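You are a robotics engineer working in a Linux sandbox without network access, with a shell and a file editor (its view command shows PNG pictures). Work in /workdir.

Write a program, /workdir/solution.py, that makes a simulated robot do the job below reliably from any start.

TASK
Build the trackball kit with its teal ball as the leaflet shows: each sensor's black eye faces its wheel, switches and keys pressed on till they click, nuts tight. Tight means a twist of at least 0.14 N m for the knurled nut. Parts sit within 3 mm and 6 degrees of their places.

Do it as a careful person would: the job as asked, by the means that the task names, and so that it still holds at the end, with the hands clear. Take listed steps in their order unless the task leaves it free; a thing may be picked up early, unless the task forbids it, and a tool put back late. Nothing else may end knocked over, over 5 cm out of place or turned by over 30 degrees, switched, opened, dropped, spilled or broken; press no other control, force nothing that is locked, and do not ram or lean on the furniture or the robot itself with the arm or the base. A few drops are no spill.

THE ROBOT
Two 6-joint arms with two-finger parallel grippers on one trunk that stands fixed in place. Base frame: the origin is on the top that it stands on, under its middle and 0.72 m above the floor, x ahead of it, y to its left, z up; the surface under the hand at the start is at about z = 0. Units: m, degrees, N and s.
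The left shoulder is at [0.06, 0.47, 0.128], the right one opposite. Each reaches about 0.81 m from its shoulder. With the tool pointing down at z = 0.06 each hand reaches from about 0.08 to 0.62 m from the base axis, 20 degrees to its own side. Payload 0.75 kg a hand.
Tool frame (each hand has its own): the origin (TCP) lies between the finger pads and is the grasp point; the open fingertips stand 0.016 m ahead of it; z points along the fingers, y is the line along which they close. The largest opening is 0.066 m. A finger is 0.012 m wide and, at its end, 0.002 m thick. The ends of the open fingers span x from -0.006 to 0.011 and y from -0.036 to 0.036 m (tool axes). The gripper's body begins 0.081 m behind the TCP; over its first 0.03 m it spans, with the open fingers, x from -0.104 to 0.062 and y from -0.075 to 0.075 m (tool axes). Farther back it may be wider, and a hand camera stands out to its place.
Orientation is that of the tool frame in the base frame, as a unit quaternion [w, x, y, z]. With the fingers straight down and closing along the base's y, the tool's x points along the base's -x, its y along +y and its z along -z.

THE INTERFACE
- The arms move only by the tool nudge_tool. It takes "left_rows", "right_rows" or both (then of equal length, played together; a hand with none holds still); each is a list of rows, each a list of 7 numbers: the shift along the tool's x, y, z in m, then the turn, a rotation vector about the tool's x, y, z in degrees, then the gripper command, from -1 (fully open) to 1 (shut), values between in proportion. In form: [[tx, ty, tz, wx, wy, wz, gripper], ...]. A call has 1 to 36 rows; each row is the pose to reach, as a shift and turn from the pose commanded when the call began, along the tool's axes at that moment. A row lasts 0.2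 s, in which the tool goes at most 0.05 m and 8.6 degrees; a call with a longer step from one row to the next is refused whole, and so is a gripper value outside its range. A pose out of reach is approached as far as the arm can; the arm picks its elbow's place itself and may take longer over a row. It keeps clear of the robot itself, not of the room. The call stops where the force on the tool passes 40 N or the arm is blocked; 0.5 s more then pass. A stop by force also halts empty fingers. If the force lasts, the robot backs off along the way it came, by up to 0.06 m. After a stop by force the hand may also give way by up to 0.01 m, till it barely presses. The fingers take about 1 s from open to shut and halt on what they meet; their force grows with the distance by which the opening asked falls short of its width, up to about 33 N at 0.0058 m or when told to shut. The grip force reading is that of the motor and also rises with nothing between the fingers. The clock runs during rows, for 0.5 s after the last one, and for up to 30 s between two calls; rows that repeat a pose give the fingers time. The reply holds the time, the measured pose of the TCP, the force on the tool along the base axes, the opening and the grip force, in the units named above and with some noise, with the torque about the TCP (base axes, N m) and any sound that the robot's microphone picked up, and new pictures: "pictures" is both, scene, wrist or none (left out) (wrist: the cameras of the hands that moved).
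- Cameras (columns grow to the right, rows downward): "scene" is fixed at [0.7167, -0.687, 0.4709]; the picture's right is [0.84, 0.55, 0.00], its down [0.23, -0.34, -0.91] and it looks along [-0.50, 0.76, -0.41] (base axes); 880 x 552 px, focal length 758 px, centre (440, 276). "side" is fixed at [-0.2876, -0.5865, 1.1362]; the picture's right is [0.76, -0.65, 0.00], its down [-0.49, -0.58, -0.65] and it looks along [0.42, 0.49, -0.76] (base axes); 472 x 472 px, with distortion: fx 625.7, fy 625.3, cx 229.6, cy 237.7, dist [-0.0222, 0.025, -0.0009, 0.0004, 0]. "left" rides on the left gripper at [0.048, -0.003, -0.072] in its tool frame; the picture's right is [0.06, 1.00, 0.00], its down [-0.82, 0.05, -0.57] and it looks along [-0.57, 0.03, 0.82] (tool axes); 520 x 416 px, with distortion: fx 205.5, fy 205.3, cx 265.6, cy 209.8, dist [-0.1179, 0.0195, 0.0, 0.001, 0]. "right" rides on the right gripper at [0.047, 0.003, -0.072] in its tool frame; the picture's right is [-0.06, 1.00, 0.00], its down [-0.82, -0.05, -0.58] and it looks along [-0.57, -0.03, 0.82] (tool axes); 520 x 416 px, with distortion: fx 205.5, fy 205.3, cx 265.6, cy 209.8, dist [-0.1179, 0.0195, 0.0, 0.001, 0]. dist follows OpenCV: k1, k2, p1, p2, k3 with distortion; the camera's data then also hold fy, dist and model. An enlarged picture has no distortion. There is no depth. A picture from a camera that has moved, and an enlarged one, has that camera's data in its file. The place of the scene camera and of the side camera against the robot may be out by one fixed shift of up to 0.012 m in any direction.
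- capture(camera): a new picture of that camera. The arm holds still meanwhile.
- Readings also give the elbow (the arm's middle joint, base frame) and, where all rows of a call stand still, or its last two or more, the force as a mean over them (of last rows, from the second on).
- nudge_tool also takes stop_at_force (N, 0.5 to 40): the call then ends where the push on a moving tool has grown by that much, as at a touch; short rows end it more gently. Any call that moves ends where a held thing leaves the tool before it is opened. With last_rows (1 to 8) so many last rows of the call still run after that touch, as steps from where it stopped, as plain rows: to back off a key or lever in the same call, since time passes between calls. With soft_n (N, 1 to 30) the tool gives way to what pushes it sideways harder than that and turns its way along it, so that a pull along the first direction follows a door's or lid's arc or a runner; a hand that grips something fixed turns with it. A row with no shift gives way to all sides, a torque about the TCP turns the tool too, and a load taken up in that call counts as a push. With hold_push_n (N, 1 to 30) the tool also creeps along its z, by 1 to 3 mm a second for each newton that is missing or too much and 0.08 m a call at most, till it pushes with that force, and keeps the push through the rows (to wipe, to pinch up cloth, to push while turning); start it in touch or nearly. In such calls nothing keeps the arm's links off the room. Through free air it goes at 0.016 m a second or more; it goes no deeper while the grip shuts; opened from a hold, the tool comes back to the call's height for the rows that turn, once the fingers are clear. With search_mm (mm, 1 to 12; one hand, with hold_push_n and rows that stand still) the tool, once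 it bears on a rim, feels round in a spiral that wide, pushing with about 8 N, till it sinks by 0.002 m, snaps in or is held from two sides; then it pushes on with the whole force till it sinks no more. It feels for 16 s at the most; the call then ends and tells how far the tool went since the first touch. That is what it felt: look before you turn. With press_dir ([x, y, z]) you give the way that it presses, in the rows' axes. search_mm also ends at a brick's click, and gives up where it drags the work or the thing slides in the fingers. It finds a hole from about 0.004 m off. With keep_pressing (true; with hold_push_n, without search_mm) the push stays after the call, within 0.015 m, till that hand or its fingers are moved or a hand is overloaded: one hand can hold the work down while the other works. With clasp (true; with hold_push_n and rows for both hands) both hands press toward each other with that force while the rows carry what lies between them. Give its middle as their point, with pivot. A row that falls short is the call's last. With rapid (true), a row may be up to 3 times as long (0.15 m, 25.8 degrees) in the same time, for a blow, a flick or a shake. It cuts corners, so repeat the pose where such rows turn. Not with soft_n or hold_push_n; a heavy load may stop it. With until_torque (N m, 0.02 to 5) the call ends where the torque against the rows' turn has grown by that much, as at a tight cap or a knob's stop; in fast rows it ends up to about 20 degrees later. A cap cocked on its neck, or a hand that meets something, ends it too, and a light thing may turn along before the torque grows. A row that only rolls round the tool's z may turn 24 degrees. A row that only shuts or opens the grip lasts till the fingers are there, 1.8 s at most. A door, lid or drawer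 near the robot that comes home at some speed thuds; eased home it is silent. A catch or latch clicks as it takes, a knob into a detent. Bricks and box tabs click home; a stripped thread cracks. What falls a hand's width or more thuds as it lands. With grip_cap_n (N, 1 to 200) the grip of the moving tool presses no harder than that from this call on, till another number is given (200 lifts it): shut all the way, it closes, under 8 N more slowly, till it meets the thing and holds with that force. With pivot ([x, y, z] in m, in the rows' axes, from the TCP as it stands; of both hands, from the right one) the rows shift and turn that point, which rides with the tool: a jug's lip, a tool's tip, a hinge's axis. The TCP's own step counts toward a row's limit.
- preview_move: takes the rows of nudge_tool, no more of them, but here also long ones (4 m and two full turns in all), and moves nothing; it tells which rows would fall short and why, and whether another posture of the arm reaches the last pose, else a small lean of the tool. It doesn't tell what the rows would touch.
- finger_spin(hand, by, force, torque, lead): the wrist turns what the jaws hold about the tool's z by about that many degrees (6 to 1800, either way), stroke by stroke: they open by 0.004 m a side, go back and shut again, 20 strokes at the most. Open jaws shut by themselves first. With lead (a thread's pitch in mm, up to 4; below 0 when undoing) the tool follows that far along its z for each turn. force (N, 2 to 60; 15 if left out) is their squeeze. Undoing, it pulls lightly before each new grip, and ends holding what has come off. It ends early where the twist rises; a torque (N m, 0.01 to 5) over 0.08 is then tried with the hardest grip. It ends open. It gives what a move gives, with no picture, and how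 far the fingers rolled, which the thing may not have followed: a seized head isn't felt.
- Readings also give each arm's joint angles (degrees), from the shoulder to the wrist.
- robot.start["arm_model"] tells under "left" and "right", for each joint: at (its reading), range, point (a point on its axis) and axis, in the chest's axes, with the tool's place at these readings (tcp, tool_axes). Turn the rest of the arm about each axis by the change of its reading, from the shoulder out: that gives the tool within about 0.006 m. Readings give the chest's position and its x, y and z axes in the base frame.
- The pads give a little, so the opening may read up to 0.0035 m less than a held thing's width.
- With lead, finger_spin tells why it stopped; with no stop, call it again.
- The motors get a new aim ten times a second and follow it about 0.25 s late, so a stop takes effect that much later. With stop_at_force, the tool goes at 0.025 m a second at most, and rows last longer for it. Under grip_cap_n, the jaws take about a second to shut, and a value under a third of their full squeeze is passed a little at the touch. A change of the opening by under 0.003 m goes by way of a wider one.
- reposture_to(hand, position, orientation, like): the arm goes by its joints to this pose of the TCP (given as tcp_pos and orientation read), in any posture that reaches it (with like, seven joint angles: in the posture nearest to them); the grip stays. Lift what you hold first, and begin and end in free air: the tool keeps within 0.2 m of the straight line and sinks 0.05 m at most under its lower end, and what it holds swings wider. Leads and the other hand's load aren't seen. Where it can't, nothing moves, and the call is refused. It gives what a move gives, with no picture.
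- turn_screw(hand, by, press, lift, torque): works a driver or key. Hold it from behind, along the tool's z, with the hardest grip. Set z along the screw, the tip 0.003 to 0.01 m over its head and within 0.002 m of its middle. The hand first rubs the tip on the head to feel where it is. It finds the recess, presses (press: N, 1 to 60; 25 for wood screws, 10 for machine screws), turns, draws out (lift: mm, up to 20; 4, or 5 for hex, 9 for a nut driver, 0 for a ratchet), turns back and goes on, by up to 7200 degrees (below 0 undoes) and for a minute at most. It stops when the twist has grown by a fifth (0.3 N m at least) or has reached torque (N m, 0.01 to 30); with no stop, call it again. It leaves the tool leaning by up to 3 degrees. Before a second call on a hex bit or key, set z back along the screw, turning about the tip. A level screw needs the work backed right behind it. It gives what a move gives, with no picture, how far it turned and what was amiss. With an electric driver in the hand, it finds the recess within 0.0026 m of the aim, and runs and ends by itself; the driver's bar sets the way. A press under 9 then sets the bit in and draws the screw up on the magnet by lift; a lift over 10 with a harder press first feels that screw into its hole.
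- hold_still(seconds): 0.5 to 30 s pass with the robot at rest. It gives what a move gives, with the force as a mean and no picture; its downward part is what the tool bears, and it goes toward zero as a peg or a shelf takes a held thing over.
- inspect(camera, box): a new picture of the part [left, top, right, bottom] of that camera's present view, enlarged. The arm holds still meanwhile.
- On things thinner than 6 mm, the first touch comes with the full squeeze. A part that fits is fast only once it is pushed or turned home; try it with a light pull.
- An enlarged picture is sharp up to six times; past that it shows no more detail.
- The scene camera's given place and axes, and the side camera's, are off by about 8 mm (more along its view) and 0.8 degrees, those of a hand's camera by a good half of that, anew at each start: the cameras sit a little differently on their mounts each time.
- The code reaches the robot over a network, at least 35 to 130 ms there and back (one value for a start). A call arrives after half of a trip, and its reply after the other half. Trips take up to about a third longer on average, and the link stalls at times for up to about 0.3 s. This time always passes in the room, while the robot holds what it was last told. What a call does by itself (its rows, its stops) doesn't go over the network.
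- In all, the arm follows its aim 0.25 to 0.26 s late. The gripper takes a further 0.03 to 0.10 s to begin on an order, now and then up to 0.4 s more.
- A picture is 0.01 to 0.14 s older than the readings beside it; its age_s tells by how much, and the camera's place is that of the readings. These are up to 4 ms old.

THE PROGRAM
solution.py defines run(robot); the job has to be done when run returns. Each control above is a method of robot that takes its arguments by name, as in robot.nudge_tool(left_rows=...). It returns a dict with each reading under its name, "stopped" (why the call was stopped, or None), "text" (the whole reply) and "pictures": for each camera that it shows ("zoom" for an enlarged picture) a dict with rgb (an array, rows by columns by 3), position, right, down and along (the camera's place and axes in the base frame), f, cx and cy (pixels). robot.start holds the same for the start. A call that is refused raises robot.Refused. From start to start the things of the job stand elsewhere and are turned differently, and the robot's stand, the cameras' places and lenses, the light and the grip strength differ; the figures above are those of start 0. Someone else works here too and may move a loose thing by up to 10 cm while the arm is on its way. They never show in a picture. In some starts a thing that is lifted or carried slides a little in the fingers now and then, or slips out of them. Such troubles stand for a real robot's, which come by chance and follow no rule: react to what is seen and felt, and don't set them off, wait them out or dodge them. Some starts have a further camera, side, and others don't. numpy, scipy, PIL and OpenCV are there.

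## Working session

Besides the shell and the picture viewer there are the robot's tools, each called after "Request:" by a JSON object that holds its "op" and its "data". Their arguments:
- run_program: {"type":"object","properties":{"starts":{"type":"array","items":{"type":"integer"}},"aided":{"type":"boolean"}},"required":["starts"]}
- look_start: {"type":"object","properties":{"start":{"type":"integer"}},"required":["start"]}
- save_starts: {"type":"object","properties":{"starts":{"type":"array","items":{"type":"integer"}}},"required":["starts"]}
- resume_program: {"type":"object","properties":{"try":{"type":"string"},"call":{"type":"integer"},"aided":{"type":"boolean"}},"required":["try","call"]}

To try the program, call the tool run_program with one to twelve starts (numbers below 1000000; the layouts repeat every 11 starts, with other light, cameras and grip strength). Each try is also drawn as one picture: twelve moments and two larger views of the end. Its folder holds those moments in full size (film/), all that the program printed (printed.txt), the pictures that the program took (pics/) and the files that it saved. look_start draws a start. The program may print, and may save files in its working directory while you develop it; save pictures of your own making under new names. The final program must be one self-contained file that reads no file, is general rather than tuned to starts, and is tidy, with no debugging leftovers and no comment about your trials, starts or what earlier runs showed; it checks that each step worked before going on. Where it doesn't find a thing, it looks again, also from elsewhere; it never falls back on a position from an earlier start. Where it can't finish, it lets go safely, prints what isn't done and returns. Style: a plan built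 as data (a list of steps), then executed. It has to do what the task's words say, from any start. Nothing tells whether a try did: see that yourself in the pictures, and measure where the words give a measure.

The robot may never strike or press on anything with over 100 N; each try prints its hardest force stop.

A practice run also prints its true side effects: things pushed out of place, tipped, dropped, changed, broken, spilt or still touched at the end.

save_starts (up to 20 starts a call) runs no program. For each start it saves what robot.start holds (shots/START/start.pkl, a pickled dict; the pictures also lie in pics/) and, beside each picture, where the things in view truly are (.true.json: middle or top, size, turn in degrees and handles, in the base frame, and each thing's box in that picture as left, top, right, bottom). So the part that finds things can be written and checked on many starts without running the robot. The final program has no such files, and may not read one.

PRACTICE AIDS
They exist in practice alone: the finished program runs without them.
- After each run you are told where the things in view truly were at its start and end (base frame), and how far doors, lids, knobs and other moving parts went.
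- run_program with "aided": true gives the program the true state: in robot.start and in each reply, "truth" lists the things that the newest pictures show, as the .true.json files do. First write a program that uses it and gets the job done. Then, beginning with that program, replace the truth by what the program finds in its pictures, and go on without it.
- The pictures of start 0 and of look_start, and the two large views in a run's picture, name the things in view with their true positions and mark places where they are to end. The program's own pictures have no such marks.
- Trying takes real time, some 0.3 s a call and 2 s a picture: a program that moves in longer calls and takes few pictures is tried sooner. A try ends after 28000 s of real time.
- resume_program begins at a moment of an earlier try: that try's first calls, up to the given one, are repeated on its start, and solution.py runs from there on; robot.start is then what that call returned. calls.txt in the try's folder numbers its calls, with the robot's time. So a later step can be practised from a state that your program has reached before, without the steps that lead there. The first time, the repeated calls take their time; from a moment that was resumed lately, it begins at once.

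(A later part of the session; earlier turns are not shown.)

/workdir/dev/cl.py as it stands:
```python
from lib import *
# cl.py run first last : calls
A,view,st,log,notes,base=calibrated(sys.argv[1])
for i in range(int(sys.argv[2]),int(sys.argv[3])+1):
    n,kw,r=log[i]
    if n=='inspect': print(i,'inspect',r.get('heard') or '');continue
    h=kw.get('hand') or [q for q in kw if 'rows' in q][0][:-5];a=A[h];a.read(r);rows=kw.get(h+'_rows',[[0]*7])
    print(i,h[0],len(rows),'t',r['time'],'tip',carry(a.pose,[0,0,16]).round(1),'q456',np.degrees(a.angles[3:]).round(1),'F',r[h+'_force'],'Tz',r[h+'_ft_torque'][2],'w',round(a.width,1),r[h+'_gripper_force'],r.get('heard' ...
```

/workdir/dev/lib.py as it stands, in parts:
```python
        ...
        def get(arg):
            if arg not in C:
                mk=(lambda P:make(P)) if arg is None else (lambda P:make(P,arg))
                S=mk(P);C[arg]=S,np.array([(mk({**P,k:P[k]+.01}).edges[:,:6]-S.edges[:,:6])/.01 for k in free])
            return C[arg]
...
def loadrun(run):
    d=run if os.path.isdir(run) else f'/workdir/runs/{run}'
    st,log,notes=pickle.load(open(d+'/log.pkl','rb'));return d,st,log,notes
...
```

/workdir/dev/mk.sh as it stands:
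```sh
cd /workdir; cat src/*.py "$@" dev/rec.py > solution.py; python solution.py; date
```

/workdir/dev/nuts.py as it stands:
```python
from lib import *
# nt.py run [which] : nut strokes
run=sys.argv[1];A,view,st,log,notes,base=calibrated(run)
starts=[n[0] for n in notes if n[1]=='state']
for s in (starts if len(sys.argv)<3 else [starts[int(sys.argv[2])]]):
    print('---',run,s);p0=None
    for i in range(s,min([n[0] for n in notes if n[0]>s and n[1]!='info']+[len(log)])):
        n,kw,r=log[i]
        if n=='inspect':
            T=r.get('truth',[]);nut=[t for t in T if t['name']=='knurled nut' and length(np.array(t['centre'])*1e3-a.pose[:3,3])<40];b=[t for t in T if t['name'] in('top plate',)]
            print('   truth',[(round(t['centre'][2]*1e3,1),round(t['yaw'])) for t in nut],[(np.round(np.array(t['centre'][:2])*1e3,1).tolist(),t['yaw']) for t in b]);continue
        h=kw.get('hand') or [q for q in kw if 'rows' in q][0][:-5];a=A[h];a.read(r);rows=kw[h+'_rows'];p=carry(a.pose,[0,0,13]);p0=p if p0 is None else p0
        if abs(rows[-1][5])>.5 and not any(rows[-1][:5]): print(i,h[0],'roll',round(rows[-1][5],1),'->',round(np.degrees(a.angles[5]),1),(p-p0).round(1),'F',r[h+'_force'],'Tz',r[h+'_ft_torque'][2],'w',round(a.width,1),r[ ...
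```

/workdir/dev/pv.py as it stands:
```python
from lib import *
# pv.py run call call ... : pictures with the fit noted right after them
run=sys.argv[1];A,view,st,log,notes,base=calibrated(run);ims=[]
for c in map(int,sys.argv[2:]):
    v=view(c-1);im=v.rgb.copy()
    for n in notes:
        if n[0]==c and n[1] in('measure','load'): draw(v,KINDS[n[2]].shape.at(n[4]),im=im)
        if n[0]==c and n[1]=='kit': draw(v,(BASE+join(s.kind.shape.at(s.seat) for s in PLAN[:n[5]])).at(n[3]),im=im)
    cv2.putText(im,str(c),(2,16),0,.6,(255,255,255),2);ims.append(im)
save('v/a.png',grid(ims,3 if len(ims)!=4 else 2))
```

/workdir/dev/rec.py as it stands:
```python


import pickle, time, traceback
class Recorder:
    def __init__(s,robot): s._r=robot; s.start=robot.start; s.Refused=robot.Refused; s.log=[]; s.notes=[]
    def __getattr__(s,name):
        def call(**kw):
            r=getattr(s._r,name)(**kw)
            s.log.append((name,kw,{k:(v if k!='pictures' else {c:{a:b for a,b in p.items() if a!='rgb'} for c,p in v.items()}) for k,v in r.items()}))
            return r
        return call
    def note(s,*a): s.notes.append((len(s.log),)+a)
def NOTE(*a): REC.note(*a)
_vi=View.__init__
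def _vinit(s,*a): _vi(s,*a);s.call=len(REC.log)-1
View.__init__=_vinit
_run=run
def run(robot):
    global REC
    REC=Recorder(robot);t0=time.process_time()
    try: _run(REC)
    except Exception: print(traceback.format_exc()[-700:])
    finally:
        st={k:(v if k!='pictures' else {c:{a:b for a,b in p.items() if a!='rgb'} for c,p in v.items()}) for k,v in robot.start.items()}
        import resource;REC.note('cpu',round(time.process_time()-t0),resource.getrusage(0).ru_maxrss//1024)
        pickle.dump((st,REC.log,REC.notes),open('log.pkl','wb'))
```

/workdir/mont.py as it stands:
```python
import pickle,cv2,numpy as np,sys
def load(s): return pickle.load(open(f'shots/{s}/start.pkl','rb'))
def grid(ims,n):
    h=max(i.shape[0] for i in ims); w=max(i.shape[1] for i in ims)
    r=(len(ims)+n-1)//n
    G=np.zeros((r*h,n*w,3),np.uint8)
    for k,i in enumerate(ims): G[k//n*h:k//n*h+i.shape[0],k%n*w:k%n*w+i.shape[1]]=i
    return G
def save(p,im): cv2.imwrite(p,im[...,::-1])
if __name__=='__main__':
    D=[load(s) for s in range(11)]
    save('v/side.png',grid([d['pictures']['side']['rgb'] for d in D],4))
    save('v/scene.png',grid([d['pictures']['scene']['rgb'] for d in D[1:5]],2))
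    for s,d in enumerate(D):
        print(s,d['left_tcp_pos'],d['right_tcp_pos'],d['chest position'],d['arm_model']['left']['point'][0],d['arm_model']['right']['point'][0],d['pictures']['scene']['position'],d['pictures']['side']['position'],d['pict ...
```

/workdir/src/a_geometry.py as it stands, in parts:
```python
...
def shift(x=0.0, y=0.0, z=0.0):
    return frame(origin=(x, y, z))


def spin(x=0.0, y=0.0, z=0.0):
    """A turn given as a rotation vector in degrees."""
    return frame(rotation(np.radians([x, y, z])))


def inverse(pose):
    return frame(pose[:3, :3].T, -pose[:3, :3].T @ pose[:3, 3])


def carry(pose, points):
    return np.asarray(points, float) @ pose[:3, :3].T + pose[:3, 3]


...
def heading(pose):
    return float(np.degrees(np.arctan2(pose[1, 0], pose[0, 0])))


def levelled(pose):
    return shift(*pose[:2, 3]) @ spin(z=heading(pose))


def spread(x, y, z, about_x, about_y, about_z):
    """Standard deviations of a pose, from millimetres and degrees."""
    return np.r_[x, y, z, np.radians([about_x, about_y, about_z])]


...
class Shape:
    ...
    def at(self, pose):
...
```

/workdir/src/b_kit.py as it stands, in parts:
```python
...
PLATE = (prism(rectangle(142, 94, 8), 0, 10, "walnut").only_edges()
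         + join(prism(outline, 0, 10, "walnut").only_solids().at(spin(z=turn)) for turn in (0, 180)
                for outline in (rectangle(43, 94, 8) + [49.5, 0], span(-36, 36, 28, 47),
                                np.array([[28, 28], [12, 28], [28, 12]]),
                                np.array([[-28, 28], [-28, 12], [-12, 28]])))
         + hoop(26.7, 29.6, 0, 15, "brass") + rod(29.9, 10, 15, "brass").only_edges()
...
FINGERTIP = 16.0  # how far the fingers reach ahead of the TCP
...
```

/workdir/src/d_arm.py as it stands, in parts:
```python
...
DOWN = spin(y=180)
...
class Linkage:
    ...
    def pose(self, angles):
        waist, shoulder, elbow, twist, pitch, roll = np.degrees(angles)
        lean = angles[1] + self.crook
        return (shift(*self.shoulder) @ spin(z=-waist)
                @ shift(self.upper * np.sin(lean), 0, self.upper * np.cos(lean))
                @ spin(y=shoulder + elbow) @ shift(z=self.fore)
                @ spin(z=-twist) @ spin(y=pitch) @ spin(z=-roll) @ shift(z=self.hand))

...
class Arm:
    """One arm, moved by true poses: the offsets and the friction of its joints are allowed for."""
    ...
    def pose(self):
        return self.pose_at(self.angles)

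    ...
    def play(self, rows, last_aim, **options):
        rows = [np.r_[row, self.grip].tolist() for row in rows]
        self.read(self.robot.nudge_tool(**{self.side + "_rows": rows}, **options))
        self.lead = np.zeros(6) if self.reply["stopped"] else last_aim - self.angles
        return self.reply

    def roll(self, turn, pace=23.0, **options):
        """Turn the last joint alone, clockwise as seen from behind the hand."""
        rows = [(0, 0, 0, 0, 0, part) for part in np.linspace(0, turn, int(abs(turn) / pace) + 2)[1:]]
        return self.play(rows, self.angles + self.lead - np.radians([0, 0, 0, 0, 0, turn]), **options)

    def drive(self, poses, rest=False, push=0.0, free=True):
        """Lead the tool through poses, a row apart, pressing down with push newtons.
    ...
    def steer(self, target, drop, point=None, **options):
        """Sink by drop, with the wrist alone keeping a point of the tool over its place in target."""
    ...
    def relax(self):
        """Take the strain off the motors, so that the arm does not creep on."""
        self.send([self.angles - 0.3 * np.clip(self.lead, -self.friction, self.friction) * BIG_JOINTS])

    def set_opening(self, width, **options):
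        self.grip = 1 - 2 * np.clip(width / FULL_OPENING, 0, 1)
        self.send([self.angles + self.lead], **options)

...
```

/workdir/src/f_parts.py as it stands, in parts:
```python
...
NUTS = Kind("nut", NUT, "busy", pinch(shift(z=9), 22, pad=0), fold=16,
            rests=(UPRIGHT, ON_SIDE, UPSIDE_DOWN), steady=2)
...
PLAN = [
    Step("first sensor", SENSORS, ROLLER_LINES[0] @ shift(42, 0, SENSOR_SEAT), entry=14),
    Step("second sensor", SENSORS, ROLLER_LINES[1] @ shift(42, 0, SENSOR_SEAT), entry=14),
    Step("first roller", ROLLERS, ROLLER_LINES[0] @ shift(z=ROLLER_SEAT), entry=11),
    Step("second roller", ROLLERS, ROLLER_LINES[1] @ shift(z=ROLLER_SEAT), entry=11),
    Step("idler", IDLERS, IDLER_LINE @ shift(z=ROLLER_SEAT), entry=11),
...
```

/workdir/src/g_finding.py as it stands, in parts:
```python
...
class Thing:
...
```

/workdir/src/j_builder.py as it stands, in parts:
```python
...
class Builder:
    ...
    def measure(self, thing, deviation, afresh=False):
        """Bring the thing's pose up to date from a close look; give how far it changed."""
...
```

```bash
cd /workdir/dev; python nuts.py 019_start107 2>&1 | grep -v "roll 0.8" | head -120; ls ../runs/019_start107 ../runs/019_start107/film; cat ../runs/019_start107/printed.txt | head -30
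```

```text
--- 019_start107 184
186 l roll 132.9 -> -134.4 [ 1.6 -0.5 -0. ] F [3.0, -4.9, -1.3] Tz 0.07 w 20.4 10.0  
   truth [(70.0, -75)] [([352.0, -17.0], -87.0)]
190 l roll -269.9 -> 134.9 [ 0.7 -1.8 -0. ] F [-2.2, 3.0, 0.0] Tz -0.09 w 29.7 0.1  
193 l roll 270.2 -> -134.4 [ 1.3 -0.8 -0.6] F [-7.4, 10.8, 0.1] Tz 0.06 w 19.8 8.4  
   truth [(69.0, 13)] [([352.0, -17.0], -87.0)]
197 l roll -269.8 -> 134.6 [ 0.7 -1.7 -0.7] F [1.4, -0.9, 0.7] Tz -0.05 w 30.1 0.0  
200 l roll 270.2 -> -135.1 [ 0.2 -0.4 -1. ] F [-1.5, 2.6, 0.8] Tz 0.08 w 19.9 9.0  
   truth [(69.0, 102)] [([352.0, -17.0], -87.0)]
204 l roll -270.2 -> 134.1 [-0.8 -0.8 -1.3] F [-0.8, 2.3, -0.1] Tz -0.11 w 29.9 0.1  
207 l roll 269.8 -> -134.6 [ 0.7 -0.7 -1.9] F [-2.8, 4.9, -0.1] Tz 0.12 w 20.0 8.7  
   truth [(68.0, -167)] [([352.0, -17.0], -87.0)]
211 l roll -269.8 -> 134.4 [-0.5 -1.1 -2. ] F [-3.3, 4.0, -1.3] Tz -0.1 w 29.7 0.0  
214 l roll 270.2 -> -134.2 [ 0.7 -0.8 -2.2] F [3.2, -5.8, 2.6] Tz 0.1 w 19.7 8.2  
   truth [(68.0, -77)] [([352.0, -17.0], -87.0)]
218 l roll -269.4 -> 134.4 [ 0.7 -1.7 -1.9] F [-0.7, 2.4, 0.2] Tz -0.07 w 29.8 0.0  
221 l roll 270.1 -> -134.4 [ 0.  -0.5 -1.8] F [3.0, -3.9, 2.2] Tz 0.1 w 19.3 8.5  
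   truth [(67.0, 12)] [([352.0, -17.0], -87.0)]
225 l roll -269.8 -> 134.7 [-0.1 -1.6 -0.9] F [-1.3, 0.8, 0.2] Tz -0.08 w 29.9 0.0  
228 l roll 270.1 -> -134.2 [ 0.3 -0.5 -1. ] F [-3.7, 6.8, -3.7] Tz 0.09 w 19.9 8.1  
   truth [(66.0, 103)] [([352.0, -16.0], -87.0)]
232 l roll -269.4 -> 134.6 [ 0.4 -1.3 -1.3] F [2.1, -2.7, 0.8] Tz -0.05 w 29.9 0.0  
235 l roll 269.9 -> -134.1 [ 0.4 -0.4 -1.4] F [-3.2, 5.5, -0.2] Tz 0.06 w 20.1 7.9  
   truth [(66.0, -167)] [([352.0, -16.0], -87.0)]
239 l roll -269.8 -> 134.8 [-0.4 -0.3 -1.7] F [-2.6, 5.1, -0.3] Tz -0.09 w 30.0 0.1  
242 l roll 270.4 -> -132.0 [12.2  5.1 -1.7] F [-0.3, 1.0, -0.4] Tz -0.12 w 1.4 0.2  stopped in row 12 (left hand): the held thing left the tool; the commanded pose is now the
   truth [(65.0, 47)] [([350.0, -14.0], -85.0)]
246 l roll -267.0 -> 134.1 [-9.  -4.1  0.4] F [-6.3, -0.6, 5.1] Tz -0.22 w 28.2 0.1  
   truth [(65.0, 36)] [([358.0, -39.0], -96.0)]
   truth [(65.0, 36)] [([358.0, -39.0], -96.0)]
   truth [(65.0, 36)] [([358.0, -39.0], -96.0)]
   truth [(65.0, 36)] [([358.0, -39.0], -96.0)]
   truth [(65.0, 36)] [([358.0, -39.0], -96.0)]
   truth [(65.0, 36)] [([358.0, -39.0], -96.0)]
   truth [(65.0, 36)] [([358.0, -39.0], -96.0)]
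   truth [(65.0, 36)] [([358.0, -39.0], -96.0)]
   truth [(65.0, 36)] [([358.0, -39.0], -96.0)]
   truth [] [([359.0, -41.0], -97.0)]
--- 019_start107 555
557 r roll 133.5 -> -134.7 [-0.5  1.7  0.1] F [-1.7, -3.2, -4.5] Tz 0.1 w 19.8 10.2  
   truth [(70.0, 73)] [([358.0, -43.0], -97.0)]
561 r roll -269.7 -> 134.5 [-0.1  1.9  2.2] F [-3.5, -5.8, 1.2] Tz -0.1 w 29.9 0.0  
564 r roll 270.1 -> -134.4 [0.3 2.1 1.8] F [-2.2, -0.2, -0.9] Tz 0.14 w 20.0 8.3  
   truth [(69.0, 162)] [([359.0, -42.0], -97.0)]
568 r roll -269.4 -> 134.2 [1.  2.6 2.5] F [-2.2, -3.0, -1.2] Tz -0.09 w 30.0 0.0  
571 r roll 270.0 -> -134.0 [0.6 2.1 2.5] F [-2.6, -3.1, -1.2] Tz 0.14 w 19.9 8.9  
   truth [(69.0, -108)] [([359.0, -42.0], -97.0)]
575 r roll -269.3 -> 134.8 [1.2 2.8 3. ] F [1.2, 1.4, 0.9] Tz -0.08 w 29.6 0.0  
578 r roll 270.2 -> -134.3 [0.5 1.5 2.9] F [-1.6, -2.9, 0.3] Tz 0.11 w 19.9 8.5  
   truth [(68.0, -18)] [([359.0, -42.0], -97.0)]
582 r roll -269.5 -> 134.6 [1.4 2.6 3.4] F [-0.3, -0.5, 0.7] Tz -0.03 w 29.7 0.1  
585 r roll 270.3 -> -134.5 [0.4 2.1 3. ] F [-2.0, -1.2, -0.2] Tz 0.07 w 19.9 8.4  
   truth [(68.0, 72)] [([359.0, -42.0], -97.0)]
589 r roll -269.5 -> 134.3 [2.1 3.  3.4] F [1.9, 3.1, 1.1] Tz -0.1 w 30.0 0.1  
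592 r roll 270.0 -> -46.8 [-3.9  6.4  5.3] F [-0.2, 1.8, 2.5] Tz -0.05 w 8.3 2.2  stopped in row 10 (right hand): the held thing left the tool; the commanded pose is now th
   truth [(67.0, -93)] [([359.0, -41.0], -97.0)]
596 r roll -181.7 -> 134.6 [-1.8  3.8  5.6] F [0.7, 0.9, 0.1] Tz -0.07 w 29.6 0.0  
600 r roll 50.0 -> 85.6 [0.1 2.2 6. ] F [2.1, 1.7, 1.2] Tz 0.05 w 0.0 19.9  
   truth [(67.0, -98)] [([359.0, -41.0], -97.0)]
602 r roll 50.0 -> 35.8 [-0.1  1.7  5.7] F [0.7, 0.9, -0.3] Tz 0.08 w 0.0 19.5  
   truth [(67.0, -98)] [([359.0, -41.0], -97.0)]
604 r roll 50.0 -> -14.5 [-0.2  1.1  5.5] F [-1.5, -2.3, -0.3] Tz 0.12 w 0.0 19.2  
   truth [(67.0, -98)] [([359.0, -41.0], -97.0)]
   truth [] [([359.0, -41.0], -97.0)]
../runs/019_start107:
calls.txt
clutter.png
film
film.png
log.pkl
pics
printed.txt
solution.py

../runs/019_start107/film:
00_0s.png
01_41s.png
02_67s.png
03_104s.png
04_138s.png
05_200s.png
06_247s.png
07_347s.png
08_431s.png
09_600s.png
10_704s.png
11_811s.png
first nut: the base is not where it was seen
first nut: stopped in row 9 (left hand): the held thing left the tool; the commanded pose is now the measured one
first nut: the first nut does not go in
```

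```bash
cd /workdir/dev; mkdir -p v; python pv.py 019_start107 188 216 237 244 559 587; python cl.py 019_start107 176 196;  python cl.py 019_start107 235 246; python - <<'E'
from lib import *
d,st,log,notes=loadrun('019_start107')
print(log[242][2]['text'])
E
```

```text
176 l 1 t 248.7 tip [345.8  42.   80.3] q456 [-2.7 80.  -2.3] F [1.0, -1.0, 3.7] Tz -0.07 w 19.6 28.7  
177 l 1 t 249.5 tip [345.2  42.5  76.5] q456 [-2.7 79.3 -2.5] F [0.0, -0.5, 3.0] Tz 0.08 w 19.6 28.6  
178 l 1 t 250.4 tip [345.3  42.5  72. ] q456 [-2.9 78.7 -2.6] F [0.2, 0.6, 1.8] Tz -0.12 w 19.6 28.2  
179 l 1 t 251.2 tip [345.1  42.2  67.9] q456 [-2.9 78.3 -2.4] F [1.3, -0.6, 5.6] Tz -0.09 w 19.6 28.6  
180 l 1 t 251.9 tip [345.2  42.1  67.8] q456 [-2.9 78.3 -2.4] F [3.1, -5.3, 12.1] Tz -0.08 w 19.6 29.5  
181 l 1 t 252.7 tip [345.1  42.1  67.8] q456 [-2.9 78.2 -2.4] F [3.3, -5.9, 12.4] Tz 0.02 w 19.6 29.6  
182 l 1 t 253.7 tip [345.3  42.   67.7] q456 [-2.9 78.  -2.2] F [1.5, -2.4, 13.3] Tz -0.05 w 19.6 29.4  
183 inspect 
184 l 1 t 254.6 tip [345.3  42.1  67.8] q456 [-3.  78.1 -2.1] F [-1.9, 2.2, -0.8] Tz 0.0 w 19.5 28.4  
185 l 1 t 255.8 tip [345.3  42.1  67.8] q456 [-3.  78.1 -2.1] F [0.8, 0.5, 0.1] Tz -0.02 w 20.3 9.7  
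186 l 6 t 258.4 tip [346.9  41.6  67.8] q456 [  -2.8   77.7 -134.4] F [3.0, -4.9, -1.3] Tz 0.07 w 20.4 10.0  
187 inspect 
188 l 1 t 259.2 tip [346.9  41.6  67.8] q456 [  -2.8   77.7 -134.9] F [0.1, 0.6, 0.5] Tz -0.16 w 20.4 10.4  
189 l 1 t 260.3 tip [346.2  41.1  67.9] q456 [  -2.5   77.8 -134.9] F [-2.7, 5.5, -0.3] Tz -0.08 w 29.7 0.1  
190 l 12 t 263.5 tip [345.9  40.2  67.8] q456 [ -2.3  77.8 134.9] F [-2.2, 3.0, 0.0] Tz -0.09 w 29.7 0.1  
191 l 1 t 264.9 tip [345.3  40.3  67.4] q456 [ -2.4  77.9 135.2] F [-3.0, 4.2, -0.1] Tz 0.05 w 20.1 8.8  
192 l 1 t 265.6 tip [345.3  40.3  67.4] q456 [ -2.4  77.9 135.2] F [-4.9, 8.0, -0.3] Tz 0.04 w 20.1 8.6  
193 l 12 t 268.6 tip [346.6  41.3  67.2] q456 [  -2.3   77.9 -134.4] F [-7.4, 10.8, 0.1] Tz 0.06 w 19.8 8.4  
194 inspect 
195 l 1 t 269.4 tip [346.5  41.4  67.2] q456 [  -2.2   78.  -134.8] F [-4.7, 6.7, -0.2] Tz 0.09 w 19.8 7.8  
196 l 1 t 270.4 tip [345.3  41.7  67.3] q456 [  -2.    78.2 -134.8] F [-4.6, 7.4, -1.1] Tz -0.08 w 30.1 0.0  
235 l 12 t 334.5 tip [345.6  41.7  66.4] q456 [  -0.6   78.9 -134.1] F [-3.2, 5.5, -0.2] Tz 0.06 w 20.1 7.9  
236 inspect 
237 l 1 t 335.4 tip [345.6  41.6  66.4] q456 [  -0.5   79.  -134.8] F [-2.8, 5.0, -0.7] Tz -0.14 w 19.8 8.3  
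238 l 1 t 336.3 tip [344.6  41.5  66.5] q456 [  -0.2   79.  -134.8] F [-3.3, 4.6, -1.2] Tz -0.11 w 30.0 0.1  
239 l 12 t 339.2 tip [344.7  41.7  66.1] q456 [ -0.3  79.  134.8] F [-2.6, 5.1, -0.3] Tz -0.09 w 30.0 0.1  
240 l 1 t 340.6 tip [344.8  41.2  66.1] q456 [ -0.3  78.9 135.4] F [-6.0, 9.2, -0.2] Tz 0.03 w 19.9 8.7  
241 l 1 t 341.4 tip [344.9  41.2  66.1] q456 [ -0.3  79.  135.4] F [-5.3, 7.6, 0.1] Tz 0.04 w 19.9 8.7  
242 l 12 t 346.7 tip [357.4  47.2  66.2] q456 [  -1.    78.5 -132. ] F [-0.3, 1.0, -0.4] Tz -0.12 w 1.4 0.2  stopped in row 12 (left hand): the held thing left the tool;
243 inspect 
244 l 1 t 347.5 tip [357.   47.7  66.1] q456 [  -0.7   78.7 -132. ] F [-3.7, 5.8, -1.2] Tz 0.07 w 0.0 22.5  
245 l 1 t 348.7 tip [357.9  49.   66.5] q456 [  -1.    78.7 -132. ] F [0.4, 0.4, 0.3] Tz -0.04 w 30.1 0.1  
246 l 12 t 351.6 tip [336.1  37.9  68.2] q456 [  0.3  79.6 134.1] F [-6.3, -0.6, 5.1] Tz -0.22 w 28.2 0.1  
time: 346.7
left_tcp_pos: [0.3575, 0.0373, 0.0809]
left_orientation: [0.003, 0.997, -0.07, 0.013]
left_force: [-0.3, 1.0, -0.4]
left_ft_torque: [-0.09, -0.01, -0.12]
left_gripper_width: 0.0014
left_gripper_force: 0.2
left_joint angles: [55.8, 36.3, 0.0, 64.1, -1.0, 78.3, -132.0]
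left_elbow: [0.1855, 0.2832, 0.3373]
right_tcp_pos: [0.2988, -0.4212, 0.2009]
right_orientation: [-0.01, 0.687, 0.727, -0.001]
right_force: [0.9, -0.4, -0.9]
right_ft_torque: [0.01, 0.0, 0.01]
right_gripper_width: 0.066
right_gripper_force: 0.1
right_joint angles: [10.8, -21.0, 0.0, 116.6, 0.9, 85.3, 97.5]
right_elbow: [0.0094, -0.4812, 0.4288]
left joints allow a turn about the tool's z of: [40.0, -300.0]
chest position: [0.0001, -0.0, 0.128]
chest axes: [[1.0, 0.0, 0.0], [0.0, 1.0, 0.0], [0.0, 0.0, 1.0]]
stopped in row 12 (left hand): the held thing left the tool; the commanded pose is now the measured one
```

View /workdir/dev/v/a.png

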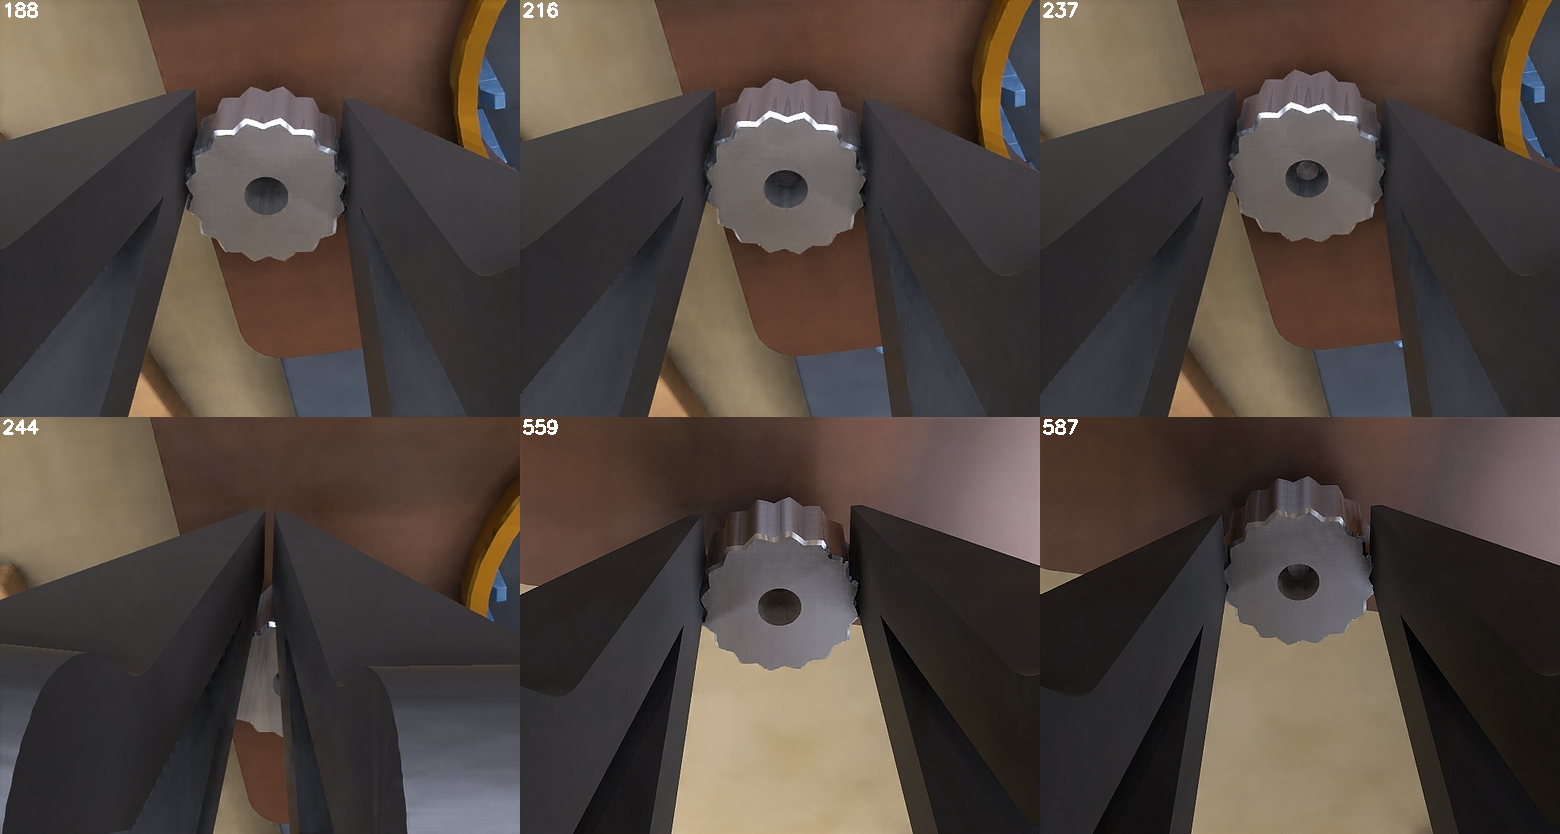

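```bash
cd /workdir; head -3 runs/019_start107/calls.txt | cut -c1-200; sed -n '183,190p;238,246p' runs/019_start107/calls.txt | cut -c1-170; cat dev/e10.py
```

```text
1 4.8 s nudge_tool
2 9.6 s nudge_tool
3 11.1 s nudge_tool
183 253.7 s nudge_tool
184 253.7 s inspect
185 254.6 s nudge_tool
186 255.8 s nudge_tool
187 258.4 s nudge_tool
188 258.4 s inspect
189 259.2 s nudge_tool
190 260.3 s nudge_tool
238 335.4 s nudge_tool
239 336.3 s nudge_tool
240 339.2 s nudge_tool
241 340.6 s nudge_tool
242 341.4 s nudge_tool
243 346.7 s nudge_tool
244 346.7 s inspect
245 347.5 s nudge_tool
246 348.7 s nudge_tool

def run(robot):
    A={h:Arm(robot,h) for h in('left','right')};rng=np.random.default_rng(int(robot.start['left_tcp_pos'][0]*1e4))
    for h,sg in (('left',1),('right',-1)): A[h].move(shift(300,sg*400,200)@DOWN)
    h,sg=(('left',1),('right',-1))[rng.integers(2)];a=A[h];big=np.array([1,1,1,0,0,0]);drive=a.drive
    def step(poses,**k):
        goal=a.angles_for(poses[0]);q0=a.angles;sense=np.clip((goal-q0)/np.radians(.07 if v<3 else np.array([.07,.07,.07,.2,.2,.2])),-1,1);f=FRICTION*sense;aim=goal+f
        rows={0:[aim],1:[aim,aim,aim-f*big],2:[np.where(big,q0-.5*f,aim),aim],3:[np.where(big,q0-.5*f,aim),aim,aim,aim-1.3*f*big]}[v]
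        a.send(rows);miss=goal-a.angles;robot.note('j',v,np.degrees(goal-q0),np.degrees(miss))
        a.lead=a.lead-.3*np.clip(miss,-.01,.01)*np.r_[0,1,1,1,1,1]
    for i in range(5):
        T=shift(rng.uniform(220,360),sg*rng.uniform(0,60) if i%2==0 else sg*rng.uniform(100,300),105)@spin(z=-sg*rng.uniform(0,120))@DOWN
        for v in range(4):
            a.drive=drive;a.move(shift(10,10,50)@T,shift(z=20)@T);a.drive=step;E=[]
            for k in range(7):
                r=a.steer(T,2.5);E.append(np.r_[(carry(a.pose,[0,0,16])-carry(T,[0,0,16]))[:2],r])
            p=a.pose;a.set_opening(20+20*(v%2));robot.note('s',v,i,np.array(E),twist_between(p,a.pose)[:3])
```

```bash
cd /workdir; cat > dev/e12.py <<'E'

def run(robot):
    lens=pickle.loads(bytes.fromhex(LENS))
    st=dict(robot.start);robot.start={**lens,**st,'pictures':lens['pictures']}
    for p in robot.start['pictures'].values(): p['rgb']=np.zeros((416,520,3))
    a=Arm(robot,'left');a.grip=1;h='left'
    p0=a.pose[:3,3]
    def show(tag,r,pic=False):
        s=''
        if pic:
            T=robot.inspect(camera=h,box=[120,80,420,320]).get('truth',[])
            s=[(t['name'][:4],np.round(np.array(t['centre'])*1e3).astype(int).tolist(),t['yaw']) for t in T if t['name'] in('knurled nut','top plate')]
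        print(tag,'q6 %.1f lag %.1f'%(np.degrees(a.angles[5]),np.degrees(a.lead[5])),(a.pose[:3,3]-p0).round(1),r[h+'_force'][2],'Tz',r[h+'_ft_torque'][2],'w %.1f'%a.width,r.get('heard') or '',(r['stopped'] or '')[:70],s)
    a.set_opening(0,grip_cap_n=200);show('grip',a.reply,True)
    for k in range(60):
        d=15 if k<6 else 4
        r=a.play([(0,0,0,0,0,d)]*4,a.angles+a.lead-np.radians([0,0,0,0,0,d]));show(k,r,k%3==0 or r[h+'_ft_torque'][2]>.2)
        if abs(r[h+'_ft_torque'][2])>.75 or r['stopped']: break
E
cd dev; python - <<'E'
from lib import *
d,st,log,notes=loadrun('019_start107')
s={k:st[k] for k in('arm_model','pictures','chest position')}
open('lens.py','w').write('\nimport pickle\nLENS=%r\n'%pickle.dumps(s).hex())
E
cd ..; sh dev/mk.sh dev/lens.py dev/e12.py
```

```text
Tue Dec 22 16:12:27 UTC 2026
```

Request:
{"op": "resume_program", "data": {"try": "019_start107", "call": 241, "aided": true}}

```text
start 107: the program ran to its end; ended at 409 s after 74 calls; force stops 0; side effects: tb nut0 is still touched; picture: runs/020_start107/film.png
truly, at the start (base frame, m): trackball base middle [0.305, -0.02, 0.036], turned -87.0 degrees; slotted roller middle [0.209, 0.185, 0.032], turned -76.0 degrees; slotted roller middle [0.248, 0.194, 0.032], turned -76.0 degrees; idler roller middle [0.285, 0.213, 0.032], turned -76.0 degrees; wheel sensor middle [0.436, 0.062, 0.015], turned 124.0 degrees; wheel sensor middle [0.393, 0.323, 0.015], turned -138.0 degrees; top plate middle [0.447, 0.214, 0.008], turned -107.0 degrees; thumb wheel ring middle [0.367, 0.394, 0.005], turned 23.0 degrees; resin ball middle [0.428, -0.17, 0.033], turned -85.0 degrees; switch board middle [0.147, -0.085, 0.007], turned 78.0 degrees; wrist rest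 middle [0.135, -0.218, 0.012], turned 156.0 degrees; knurled nut middle [0.083, 0.139, 0.008], turned 29.0 degrees; knurled nut middle [0.142, 0.153, 0.008], turned -144.0 degrees; key switch middle [0.406, -0.24, 0.011], turned 127.0 degrees; key switch middle [0.475, -0.052, 0.011], turned -141.0 degrees; key cap middle [0.465, -0.313, 0.008], turned -52.0 degrees
truly, at the end (base frame, m): trackball base middle [0.302, -0.016, 0.036], turned -84.0 degrees; slotted roller middle [0.209, 0.185, 0.032], turned -76.0 degrees; slotted roller middle [0.248, 0.194, 0.032], turned -76.0 degrees; idler roller middle [0.285, 0.213, 0.032], turned -76.0 degrees; wheel sensor middle [0.436, 0.062, 0.015], turned 124.0 degrees; wheel sensor middle [0.393, 0.323, 0.015], turned -138.0 degrees; top plate middle [0.349, -0.011, 0.056], turned -84.0 degrees; thumb wheel ring middle [0.367, 0.394, 0.005], turned 23.0 degrees; resin ball middle [0.428, -0.17, 0.033], turned -85.0 degrees; switch board middle [0.147, -0.085, 0.007], turned 78.0 degrees; wrist rest middle [0.135, -0.218, 0.012], turned 156.0 degrees; knurled nut middle [0.343, 0.045, 0.065], turned 26.0 degrees; knurled nut middle [0.142, 0.153, 0.008], turned -144.0 degrees; key switch middle [0.406, -0.24, 0.011], turned 127.0 degrees; key switch middle [0.475, -0.052, 0.011], turned -141.0 degrees; key cap middle [0.465, -0.313, 0.008], turned -52.0 degrees
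0), ('knur', [142, 153, 8], -144.0)]
26 q6 -37.8 lag -0.8 [ 0.3  1.5 -0.4] 2.4 Tz 0.35 w 20.5   [('top ', [352, -16, 56], -87.0), ('knur', [348, 40, 65], 29.0), ('knur', [142, 153, 8], -144.0)]
27 q6 -41.7 lag -0.9 [ 0.3  2.1 -0.5] 0.6 Tz 0.35 w 20.5   [('top ', [352, -16, 56], -87.0), ('knur', [348, 40, 65], 29.0), ('knur', [142, 153, 8], -144.0)]
28 q6 -45.8 lag -0.8 [ 0.8  2.8 -0.5] 0.7 Tz 0.35 w 20.6   [('top ', [352, -16, 56], -87.0), ('knur', [348, 40, 65], 28.0), ('knur', [142, 153, 8], -144.0)]
29 q6 -50.3 lag -0.3 [ 1.2  3.4 -0.5] 0.6 Tz 0.11 w 20.6   
30 q6 -54.0 lag -0.6 [ 1.7  3.7 -0.5] 0.2 Tz 0.15 w 20.1   [('top ', [352, -16, 56], -87.0), ('knur', [348, 40, 65], 28.0), ('knur', [142, 153, 8], -144.0)]
31 q6 -58.0 lag -0.6 [ 2.5  4.3 -0.7] 1.0 Tz 0.2 w 19.6   
32 q6 -61.8 lag -0.8 [ 3.1  4.9 -0.5] 0.2 Tz 0.17 w 19.1   
33 q6 -66.2 lag -0.4 [ 3.8  5.2 -0.5] 0.1 Tz 0.19 w 18.8   [('top ', [352, -16, 56], -87.0), ('knur', [348, 40, 65], 28.0), ('knur', [142, 153, 8], -144.0)]
34 q6 -69.8 lag -0.8 [ 4.3  5.6 -0.5] -0.3 Tz 0.23 w 18.8   [('top ', [352, -16, 56], -87.0), ('knur', [348, 40, 65], 28.0), ('knur', [142, 153, 8], -144.0)]
35 q6 -74.1 lag -0.5 [ 5.1  5.7 -0.7] 1.9 Tz 0.22 w 18.7   [('top ', [352, -17, 56], -87.0), ('knur', [348, 40, 65], 27.0), ('knur', [142, 153, 8], -144.0)]
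36 q6 -77.7 lag -0.9 [ 5.6  5.7 -0.7] 2.2 Tz 0.36 w 18.7   [('top ', [352, -17, 56], -87.0), ('knur', [348, 40, 65], 25.0), ('knur', [142, 153, 8], -144.0)]
37 q6 -82.0 lag -0.6 [ 6.6  5.5 -0.6] 0.1 Tz 0.06 w 17.6   
38 q6 -86.1 lag -0.5 [ 7.1  5.8 -0.6] -1.2 Tz 0.15 w 16.5   
39 q6 -90.1 lag -0.5 [ 7.6  5.8 -0.8] -1.5 Tz 0.08 w 15.7   [('top ', [351, -16, 56], -87.0), ('knur', [348, 40, 65], 24.0), ('knur', [142, 153, 8], -144.0)]
40 q6 -94.1 lag -0.5 [ 8.5  5.7 -0.9] 0.4 Tz 0.17 w 14.7   
41 q6 -97.6 lag -1.0 [ 9.   5.6 -0.9] -0.4 Tz 0.17 w 14.1   
42 q6 -101.3 lag -1.3 [ 9.5  5.4 -0.6] 0.0 Tz 0.28 w 13.9   [('top ', [351, -16, 56], -87.0), ('knur', [347, 41, 65], 24.0), ('knur', [142, 153, 8], -144.0)]
43 q6 -106.3 lag -0.3 [ 8.6  6.4 -0.9] 1.2 Tz 0.02 w 10.7   
44 q6 -110.1 lag -0.5 [ 9.3  5.9 -0.6] -1.4 Tz 0.03 w 9.1   
45 q6 -114.3 lag -0.3 [10.   4.8 -0.8] 0.2 Tz 0.07 w 7.7   [('top ', [350, -13, 56], -86.0), ('knur', [345, 43, 65], 25.0), ('knur', [142, 153, 8], -144.0)]
46 q6 -118.0 lag -0.6 [ 9.7  5.1 -0.8] -0.5 Tz 0.05 w 6.4   
47 q6 -122.3 lag 0.0 [ 9.8  4.3 -0.3] 1.4 Tz 0.01 w 0.2  stopped in row 4 (left hand): the held thing left the tool; the comman
```

```bash
cd /workdir; head -29 runs/020_start107/printed.txt | sed "s/, ('knur', \[142.*//"
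```

```text
grip q6 135.4 lag 0.0 [ 0.1  0.  -0. ] 1.5 Tz -0.02 w 19.6   [('top ', [352, -16, 56], -87.0), ('knur', [348, 40, 66], -167.0)
0 q6 121.1 lag -0.7 [-0.1  0.  -0.1] 4.4 Tz 0.12 w 19.6   [('top ', [352, -16, 56], -87.0), ('knur', [348, 40, 66], 179.0)
1 q6 105.8 lag -0.4 [-0.3  0.2 -0.1] -0.6 Tz 0.12 w 19.6   
2 q6 91.0 lag -0.6 [-0.3  0.3 -0.2] 2.1 Tz 0.13 w 19.3   
3 q6 75.8 lag -0.4 [-0.4  0.4 -0.2] 3.0 Tz 0.12 w 19.3   [('top ', [352, -16, 56], -87.0), ('knur', [348, 40, 66], 133.0)
4 q6 60.8 lag -0.4 [-0.4  0.5 -0.4] 1.6 Tz 0.11 w 19.3   
5 q6 46.1 lag -0.7 [-0.4  0.6 -0.4] 1.6 Tz 0.08 w 19.3   
6 q6 42.1 lag -0.7 [-0.4  0.7 -0.4] 0.3 Tz 0.14 w 19.3   [('top ', [352, -16, 56], -87.0), ('knur', [348, 40, 66], 99.0)
7 q6 37.9 lag -0.5 [-0.4  0.7 -0.4] 2.1 Tz 0.12 w 19.3   
8 q6 33.8 lag -0.4 [-0.4  0.7 -0.4] 2.5 Tz 0.12 w 19.3   
9 q6 29.9 lag -0.5 [-0.4  0.8 -0.5] 3.3 Tz 0.15 w 19.3   [('top ', [352, -16, 56], -87.0), ('knur', [348, 40, 66], 87.0)
10 q6 26.0 lag -0.6 [-0.3  0.8 -0.5] 3.9 Tz 0.11 w 19.3   
11 q6 21.9 lag -0.5 [-0.3  0.8 -0.5] 3.2 Tz 0.16 w 19.3   
12 q6 17.8 lag -0.4 [-0.3  0.8 -0.5] 2.8 Tz 0.13 w 19.3   [('top ', [352, -16, 56], -87.0), ('knur', [348, 40, 66], 75.0)
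13 q6 13.7 lag -0.3 [-0.3  0.9 -0.5] 0.0 Tz 0.13 w 19.3   
14 q6 9.8 lag -0.4 [-0.2  0.9 -0.5] 0.8 Tz 0.1 w 19.5   
15 q6 5.7 lag -0.3 [-0.2  1.  -0.5] 1.3 Tz 0.16 w 19.5   [('top ', [352, -16, 56], -87.0), ('knur', [348, 40, 65], 63.0)
16 q6 2.0 lag -0.6 [-0.1  1.  -0.5] 0.7 Tz 0.13 w 19.5   
17 q6 -2.2 lag -0.4 [-0.1  1.  -0.5] 0.4 Tz 0.16 w 19.5   
18 q6 -6.0 lag -0.6 [-0.1  1.  -0.5] 2.9 Tz 0.17 w 19.5   [('top ', [352, -16, 56], -87.0), ('knur', [348, 40, 65], 51.0)
19 q6 -10.3 lag -0.3 [-0.   1.  -0.5] 3.5 Tz 0.2 w 19.5   
20 q6 -13.7 lag -0.9 [-0.   1.  -0.5] -0.2 Tz 0.22 w 19.5   [('top ', [352, -16, 56], -87.0), ('knur', [348, 40, 65], 44.0)
21 q6 -17.7 lag -0.9 [ 0.1  0.9 -0.5] 1.4 Tz 0.26 w 19.5   [('top ', [352, -16, 56], -87.0), ('knur', [348, 40, 65], 41.0)
22 q6 -21.6 lag -1.0 [-0.   1.  -0.5] 0.1 Tz 0.31 w 19.6   [('top ', [352, -16, 56], -87.0), ('knur', [348, 40, 65], 38.0)
23 q6 -25.7 lag -0.9 [ 0.1  0.8 -0.5] 2.3 Tz 0.27 w 19.6   [('top ', [352, -16, 56], -87.0), ('knur', [348, 40, 65], 35.0)
24 q6 -29.5 lag -1.1 [ 0.1  0.8 -0.5] 0.5 Tz 0.34 w 19.7   [('top ', [352, -16, 56], -87.0), ('knur', [348, 40, 65], 32.0)
25 q6 -33.4 lag -1.2 [ 0.1  1.  -0.5] 0.4 Tz 0.38 w 19.8   [('top ', [352, -16, 56], -87.0), ('knur', [348, 40, 65], 30.0)
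26 q6 -37.8 lag -0.8 [ 0.3  1.5 -0.4] 2.4 Tz 0.35 w 20.5   [('top ', [352, -16, 56], -87.0), ('knur', [348, 40, 65], 29.0)
27 q6 -41.7 lag -0.9 [ 0.3  2.1 -0.5] 0.6 Tz 0.35 w 20.5   [('top ', [352, -16, 56], -87.0), ('knur', [348, 40, 65], 29.0)
```

```bash
cd /workdir/dev; python - <<'E'
from lib import *
d,st,log,notes=loadrun('019_start107')
s={k:st[k] for k in('arm_model','pictures','chest position')}
c=[n for n in notes if n[1]=='calib'][-1]
kit=[n for n in notes if n[1]=='kit' and n[0]<186][-1][3]
open('lens.py','w').write('\nimport pickle\nLENS=%r\nCAL=%r\n'%(pickle.dumps(s).hex(),pickle.dumps((c[4],kit)).hex()))
import glob
for r in sorted(glob.glob('/workdir/runs/01[2-9]*')):
    try: d,st,log,notes=loadrun(r)
    except Exception: continue
    x=[n[4] for n in notes if n[1]=='shut']
    if x: print(r[-12:],np.round(np.percentile(x,[10,50,90]),1),end='; ')
E
cat > e12.py <<'E'

def run(robot):
    lens=pickle.loads(bytes.fromhex(LENS));cal,kit=pickle.loads(bytes.fromhex(CAL))
    st=dict(robot.start);robot.start={**lens,**st,'pictures':lens['pictures']}
    for p in robot.start['pictures'].values(): p['rgb']=np.zeros((416,520,3))
    B=Builder(robot)
    for a,x in zip(B.arms,cal): a.offsets,a.stand,a.mount,a.table_tone=x
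    a=B.arm;a.grip=1;h='left';B.bench.base=levelled(kit);B.bench.kit+=PLATE.at(PLAN[10].seat)
    p0=a.pose[:3,3]
    def show(tag,pic=False):
        s='';r=a.reply
        if pic:
            T=robot.inspect(camera=h,box=[120,80,420,320]).get('truth',[])
            s=[(np.round(np.array(t['centre'])*1e3).astype(int).tolist(),t['yaw']) for t in T if t['name'] in('knurled nut','top plate')][:2]
        print(tag,'q6 %.1f lag %.1f'%(np.degrees(a.angles[5]),np.degrees(a.lead[5])),(a.pose[:3,3]-p0).round(1),r[h+'_force'][2],'Tz',r[h+'_ft_torque'][2],'w %.1f'%a.width,r.get('heard') or '',(r['stopped'] or '')[:170],s)
    a.set_opening(0,grip_cap_n=200)
    nut=Thing(NUTS,kit@shift(-57,0,59))
    def regrip():
        a.relax();a.set_opening(30);a.roll(np.degrees(a.angles[5])-135);show('back')
        for k in range(2):
            B.measure(nut,spread(2,2,1.5,.5,.5,5));print('nut',nut.quality,carry(inverse(a.pose),nut.pose[:3,3]).round(1))
            if k: break
            a.drive([shift(*nut.pose[:3,3])@spin(z=heading(a.pose@DOWN))@DOWN@shift(z=-FINGERTIP-3)],rest=True);show('placed')
        a.set_opening(0);show('shut');a.steer(a.pose,1.0,free=False);show('lean')
    regrip()
    a.roll(270,12,until_torque=.1);show('fast',True)
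    regrip()
    a.roll(30,1.5,until_torque=.17);show('slow',True)
    for k in range(8):
        d=3
        r=a.play([(0,0,0,0,0,d)]*4,a.angles+a.lead-np.radians([0,0,0,0,0,d]));show(k,True)
        if abs(r[h+'_ft_torque'][2])>.75 or r['stopped']: break
E
cd ..; sh dev/mk.sh dev/lens.py dev/e12.py
```

```text
016_start101 [32.7 32.9 33.4]; 016_start102 [26.2 26.3 26.4]; 018_start100 [24.5 24.8 25.3]; 018_start101 [32.8 33.  33.2]; 018_start105 [32.6 32.9 33.3]; 019_start101 [32.8 33.  33.6]; 019_start104 [25.1 25.2 25.2]; 019_start107 [28.8 28.9 29.4]; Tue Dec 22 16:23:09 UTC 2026
```

Request:
{"op": "resume_program", "data": {"try": "019_start107", "call": 241, "aided": true}}

```text
start 107: the program ran to its end; ended at 375 s after 37 calls; force stops 0; side effects: tb nut0 is still touched; picture: runs/021_start107/film.png
truly, at the start (base frame, m): trackball base middle [0.305, -0.02, 0.036], turned -87.0 degrees; slotted roller middle [0.209, 0.185, 0.032], turned -76.0 degrees; slotted roller middle [0.248, 0.194, 0.032], turned -76.0 degrees; idler roller middle [0.285, 0.213, 0.032], turned -76.0 degrees; wheel sensor middle [0.436, 0.062, 0.015], turned 124.0 degrees; wheel sensor middle [0.393, 0.323, 0.015], turned -138.0 degrees; top plate middle [0.447, 0.214, 0.008], turned -107.0 degrees; thumb wheel ring middle [0.367, 0.394, 0.005], turned 23.0 degrees; resin ball middle [0.428, -0.17, 0.033], turned -85.0 degrees; switch board middle [0.147, -0.085, 0.007], turned 78.0 degrees; wrist rest middle [0.135, -0.218, 0.012], turned 156.0 degrees; knurled nut middle [0.083, 0.139, 0.008], turned 29.0 degrees; knurled nut middle [0.142, 0.153, 0.008], turned -144.0 degrees; key switch middle [0.406, -0.24, 0.011], turned 127.0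 degrees; key switch middle [0.475, -0.052, 0.011], turned -141.0 degrees; key cap middle [0.465, -0.313, 0.008], turned -52.0 degrees
truly, at the end (base frame, m): trackball base middle [0.305, -0.019, 0.036], turned -87.0 degrees; slotted roller middle [0.209, 0.185, 0.032], turned -76.0 degrees; slotted roller middle [0.248, 0.194, 0.032], turned -76.0 degrees; idler roller middle [0.285, 0.213, 0.032], turned -76.0 degrees; wheel sensor middle [0.436, 0.062, 0.015], turned 124.0 degrees; wheel sensor middle [0.393, 0.323, 0.015], turned -138.0 degrees; top plate middle [0.351, -0.016, 0.056], turned -86.0 degrees; thumb wheel ring middle [0.367, 0.394, 0.005], turned 23.0 degrees; resin ball middle [0.428, -0.17, 0.033], turned -85.0 degrees; switch board middle [0.147, -0.085, 0.007], turned 78.0 degrees; wrist rest middle [0.135, -0.218, 0.012], turned 156.0 degrees; knurled nut middle [0.348, 0.041, 0.065], turned 57.0 degrees; knurled nut middle [0.142, 0.153, 0.008], turned -144.0 degrees; key switch middle [0.406, -0.24, 0.011], turned 127.0 degrees; key switch middle [0.475, -0.052, 0.011], turned -141.0 degrees; key cap middle [0.465, -0.313, 0.008], turned -52.0 degrees
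back q6 135.4 lag -0.4 [ 0.5 -0.7 -0.2] 1.5 Tz 0.03 w 30.5   
nut 0.0 [-1.5  0.2 23.5]
placed q6 136.8 lag 0.0 [ 1.3  1.8 -7.7] 1.5 Tz 0.01 w 30.5   
nut 0.0 [ 1.6  1.3 16. ]
shut q6 136.8 lag 0.0 [ 0.   2.5 -7.7] 0.6 Tz -0.13 w 19.5   
lean q6 136.7 lag 0.1 [ 0.1  2.4 -7.8] 8.2 Tz -0.02 w 19.5   
fast q6 54.1 lag 0.0 [ 1.5  0.7 -7.8] 3.7 Tz -0.24 w 19.5  stopped in row 8 (left hand): the torque grew by the amount asked; the commanded pose is now the measured one [([351, -16, 56], -86.0), ([348, 40, 66], 110.0)]
back q6 134.6 lag 0.0 [ 1.5  0.1 -8. ] 0.2 Tz -0.06 w 30.4   
nut 0.0 [-0.3  1.9 16.2]
placed q6 134.9 lag -0.4 [-0.2  2.4 -7.2] -1.1 Tz 0.02 w 30.4   
nut 0.0 [ 1.4 -0.1 16.8]
shut q6 135.2 lag -0.6 [-0.1  2.4 -7.1] -0.3 Tz -0.1 w 20.4   
lean q6 135.4 lag -0.3 [-0.1  2.2 -7.1] 7.6 Tz -0.03 w 20.4   
slow q6 106.4 lag -1.2 [ 0.4  2.  -7.2] 2.7 Tz 0.16 w 20.4   [([351, -16, 56], -86.0), ([348, 41, 66], 81.0)]
0 q6 103.5 lag -1.4 [ 0.4  1.9 -7.3] 2.7 Tz 0.13 w 20.4   [([351, -16, 56], -86.0), ([348, 41, 66], 78.0)]
1 q6 100.2 lag -1.0 [ 0.5  1.8 -7.3] 2.4 Tz 0.15 w 20.4   [([351, -16, 56], -86.0), ([348, 41, 66], 75.0)]
2 q6 97.4 lag -1.3 [ 0.5  1.8 -7.3] 2.9 Tz 0.16 w 20.4   [([351, -16, 56], -86.0), ([348, 41, 66], 72.0)]
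3 q6 94.4 lag -1.2 [ 0.6  1.7 -7.3] 2.8 Tz 0.16 w 20.4   [([351, -16, 56], -86.0), ([348, 41, 66], 69.0)]
4 q6 91.3 lag -1.1 [ 0.6  1.7 -7.3] 4.8 Tz 0.13 w 20.4   [([351, -16, 56], -86.0), ([348, 41, 65], 66.0)]
5 q6 88.2 lag -1.0 [ 0.6  1.6 -7.3] 4.4 Tz 0.15 w 20.4   [([351, -16, 56], -86.0), ([348, 41, 65], 63.0)]
6 q6 85.2 lag -1.1 [ 0.7  1.5 -7.3] 7.1 Tz 0.15 w 20.4   [([351, -16, 56], -86.0), ([348, 41, 65], 60.0)]
7 q6 82.6 lag -1.4 [ 0.7  1.5 -7.3] 2.6 Tz 0.14 w 20.4   [([351, -16, 56], -86.0), ([348, 41, 65], 57.0)]
```

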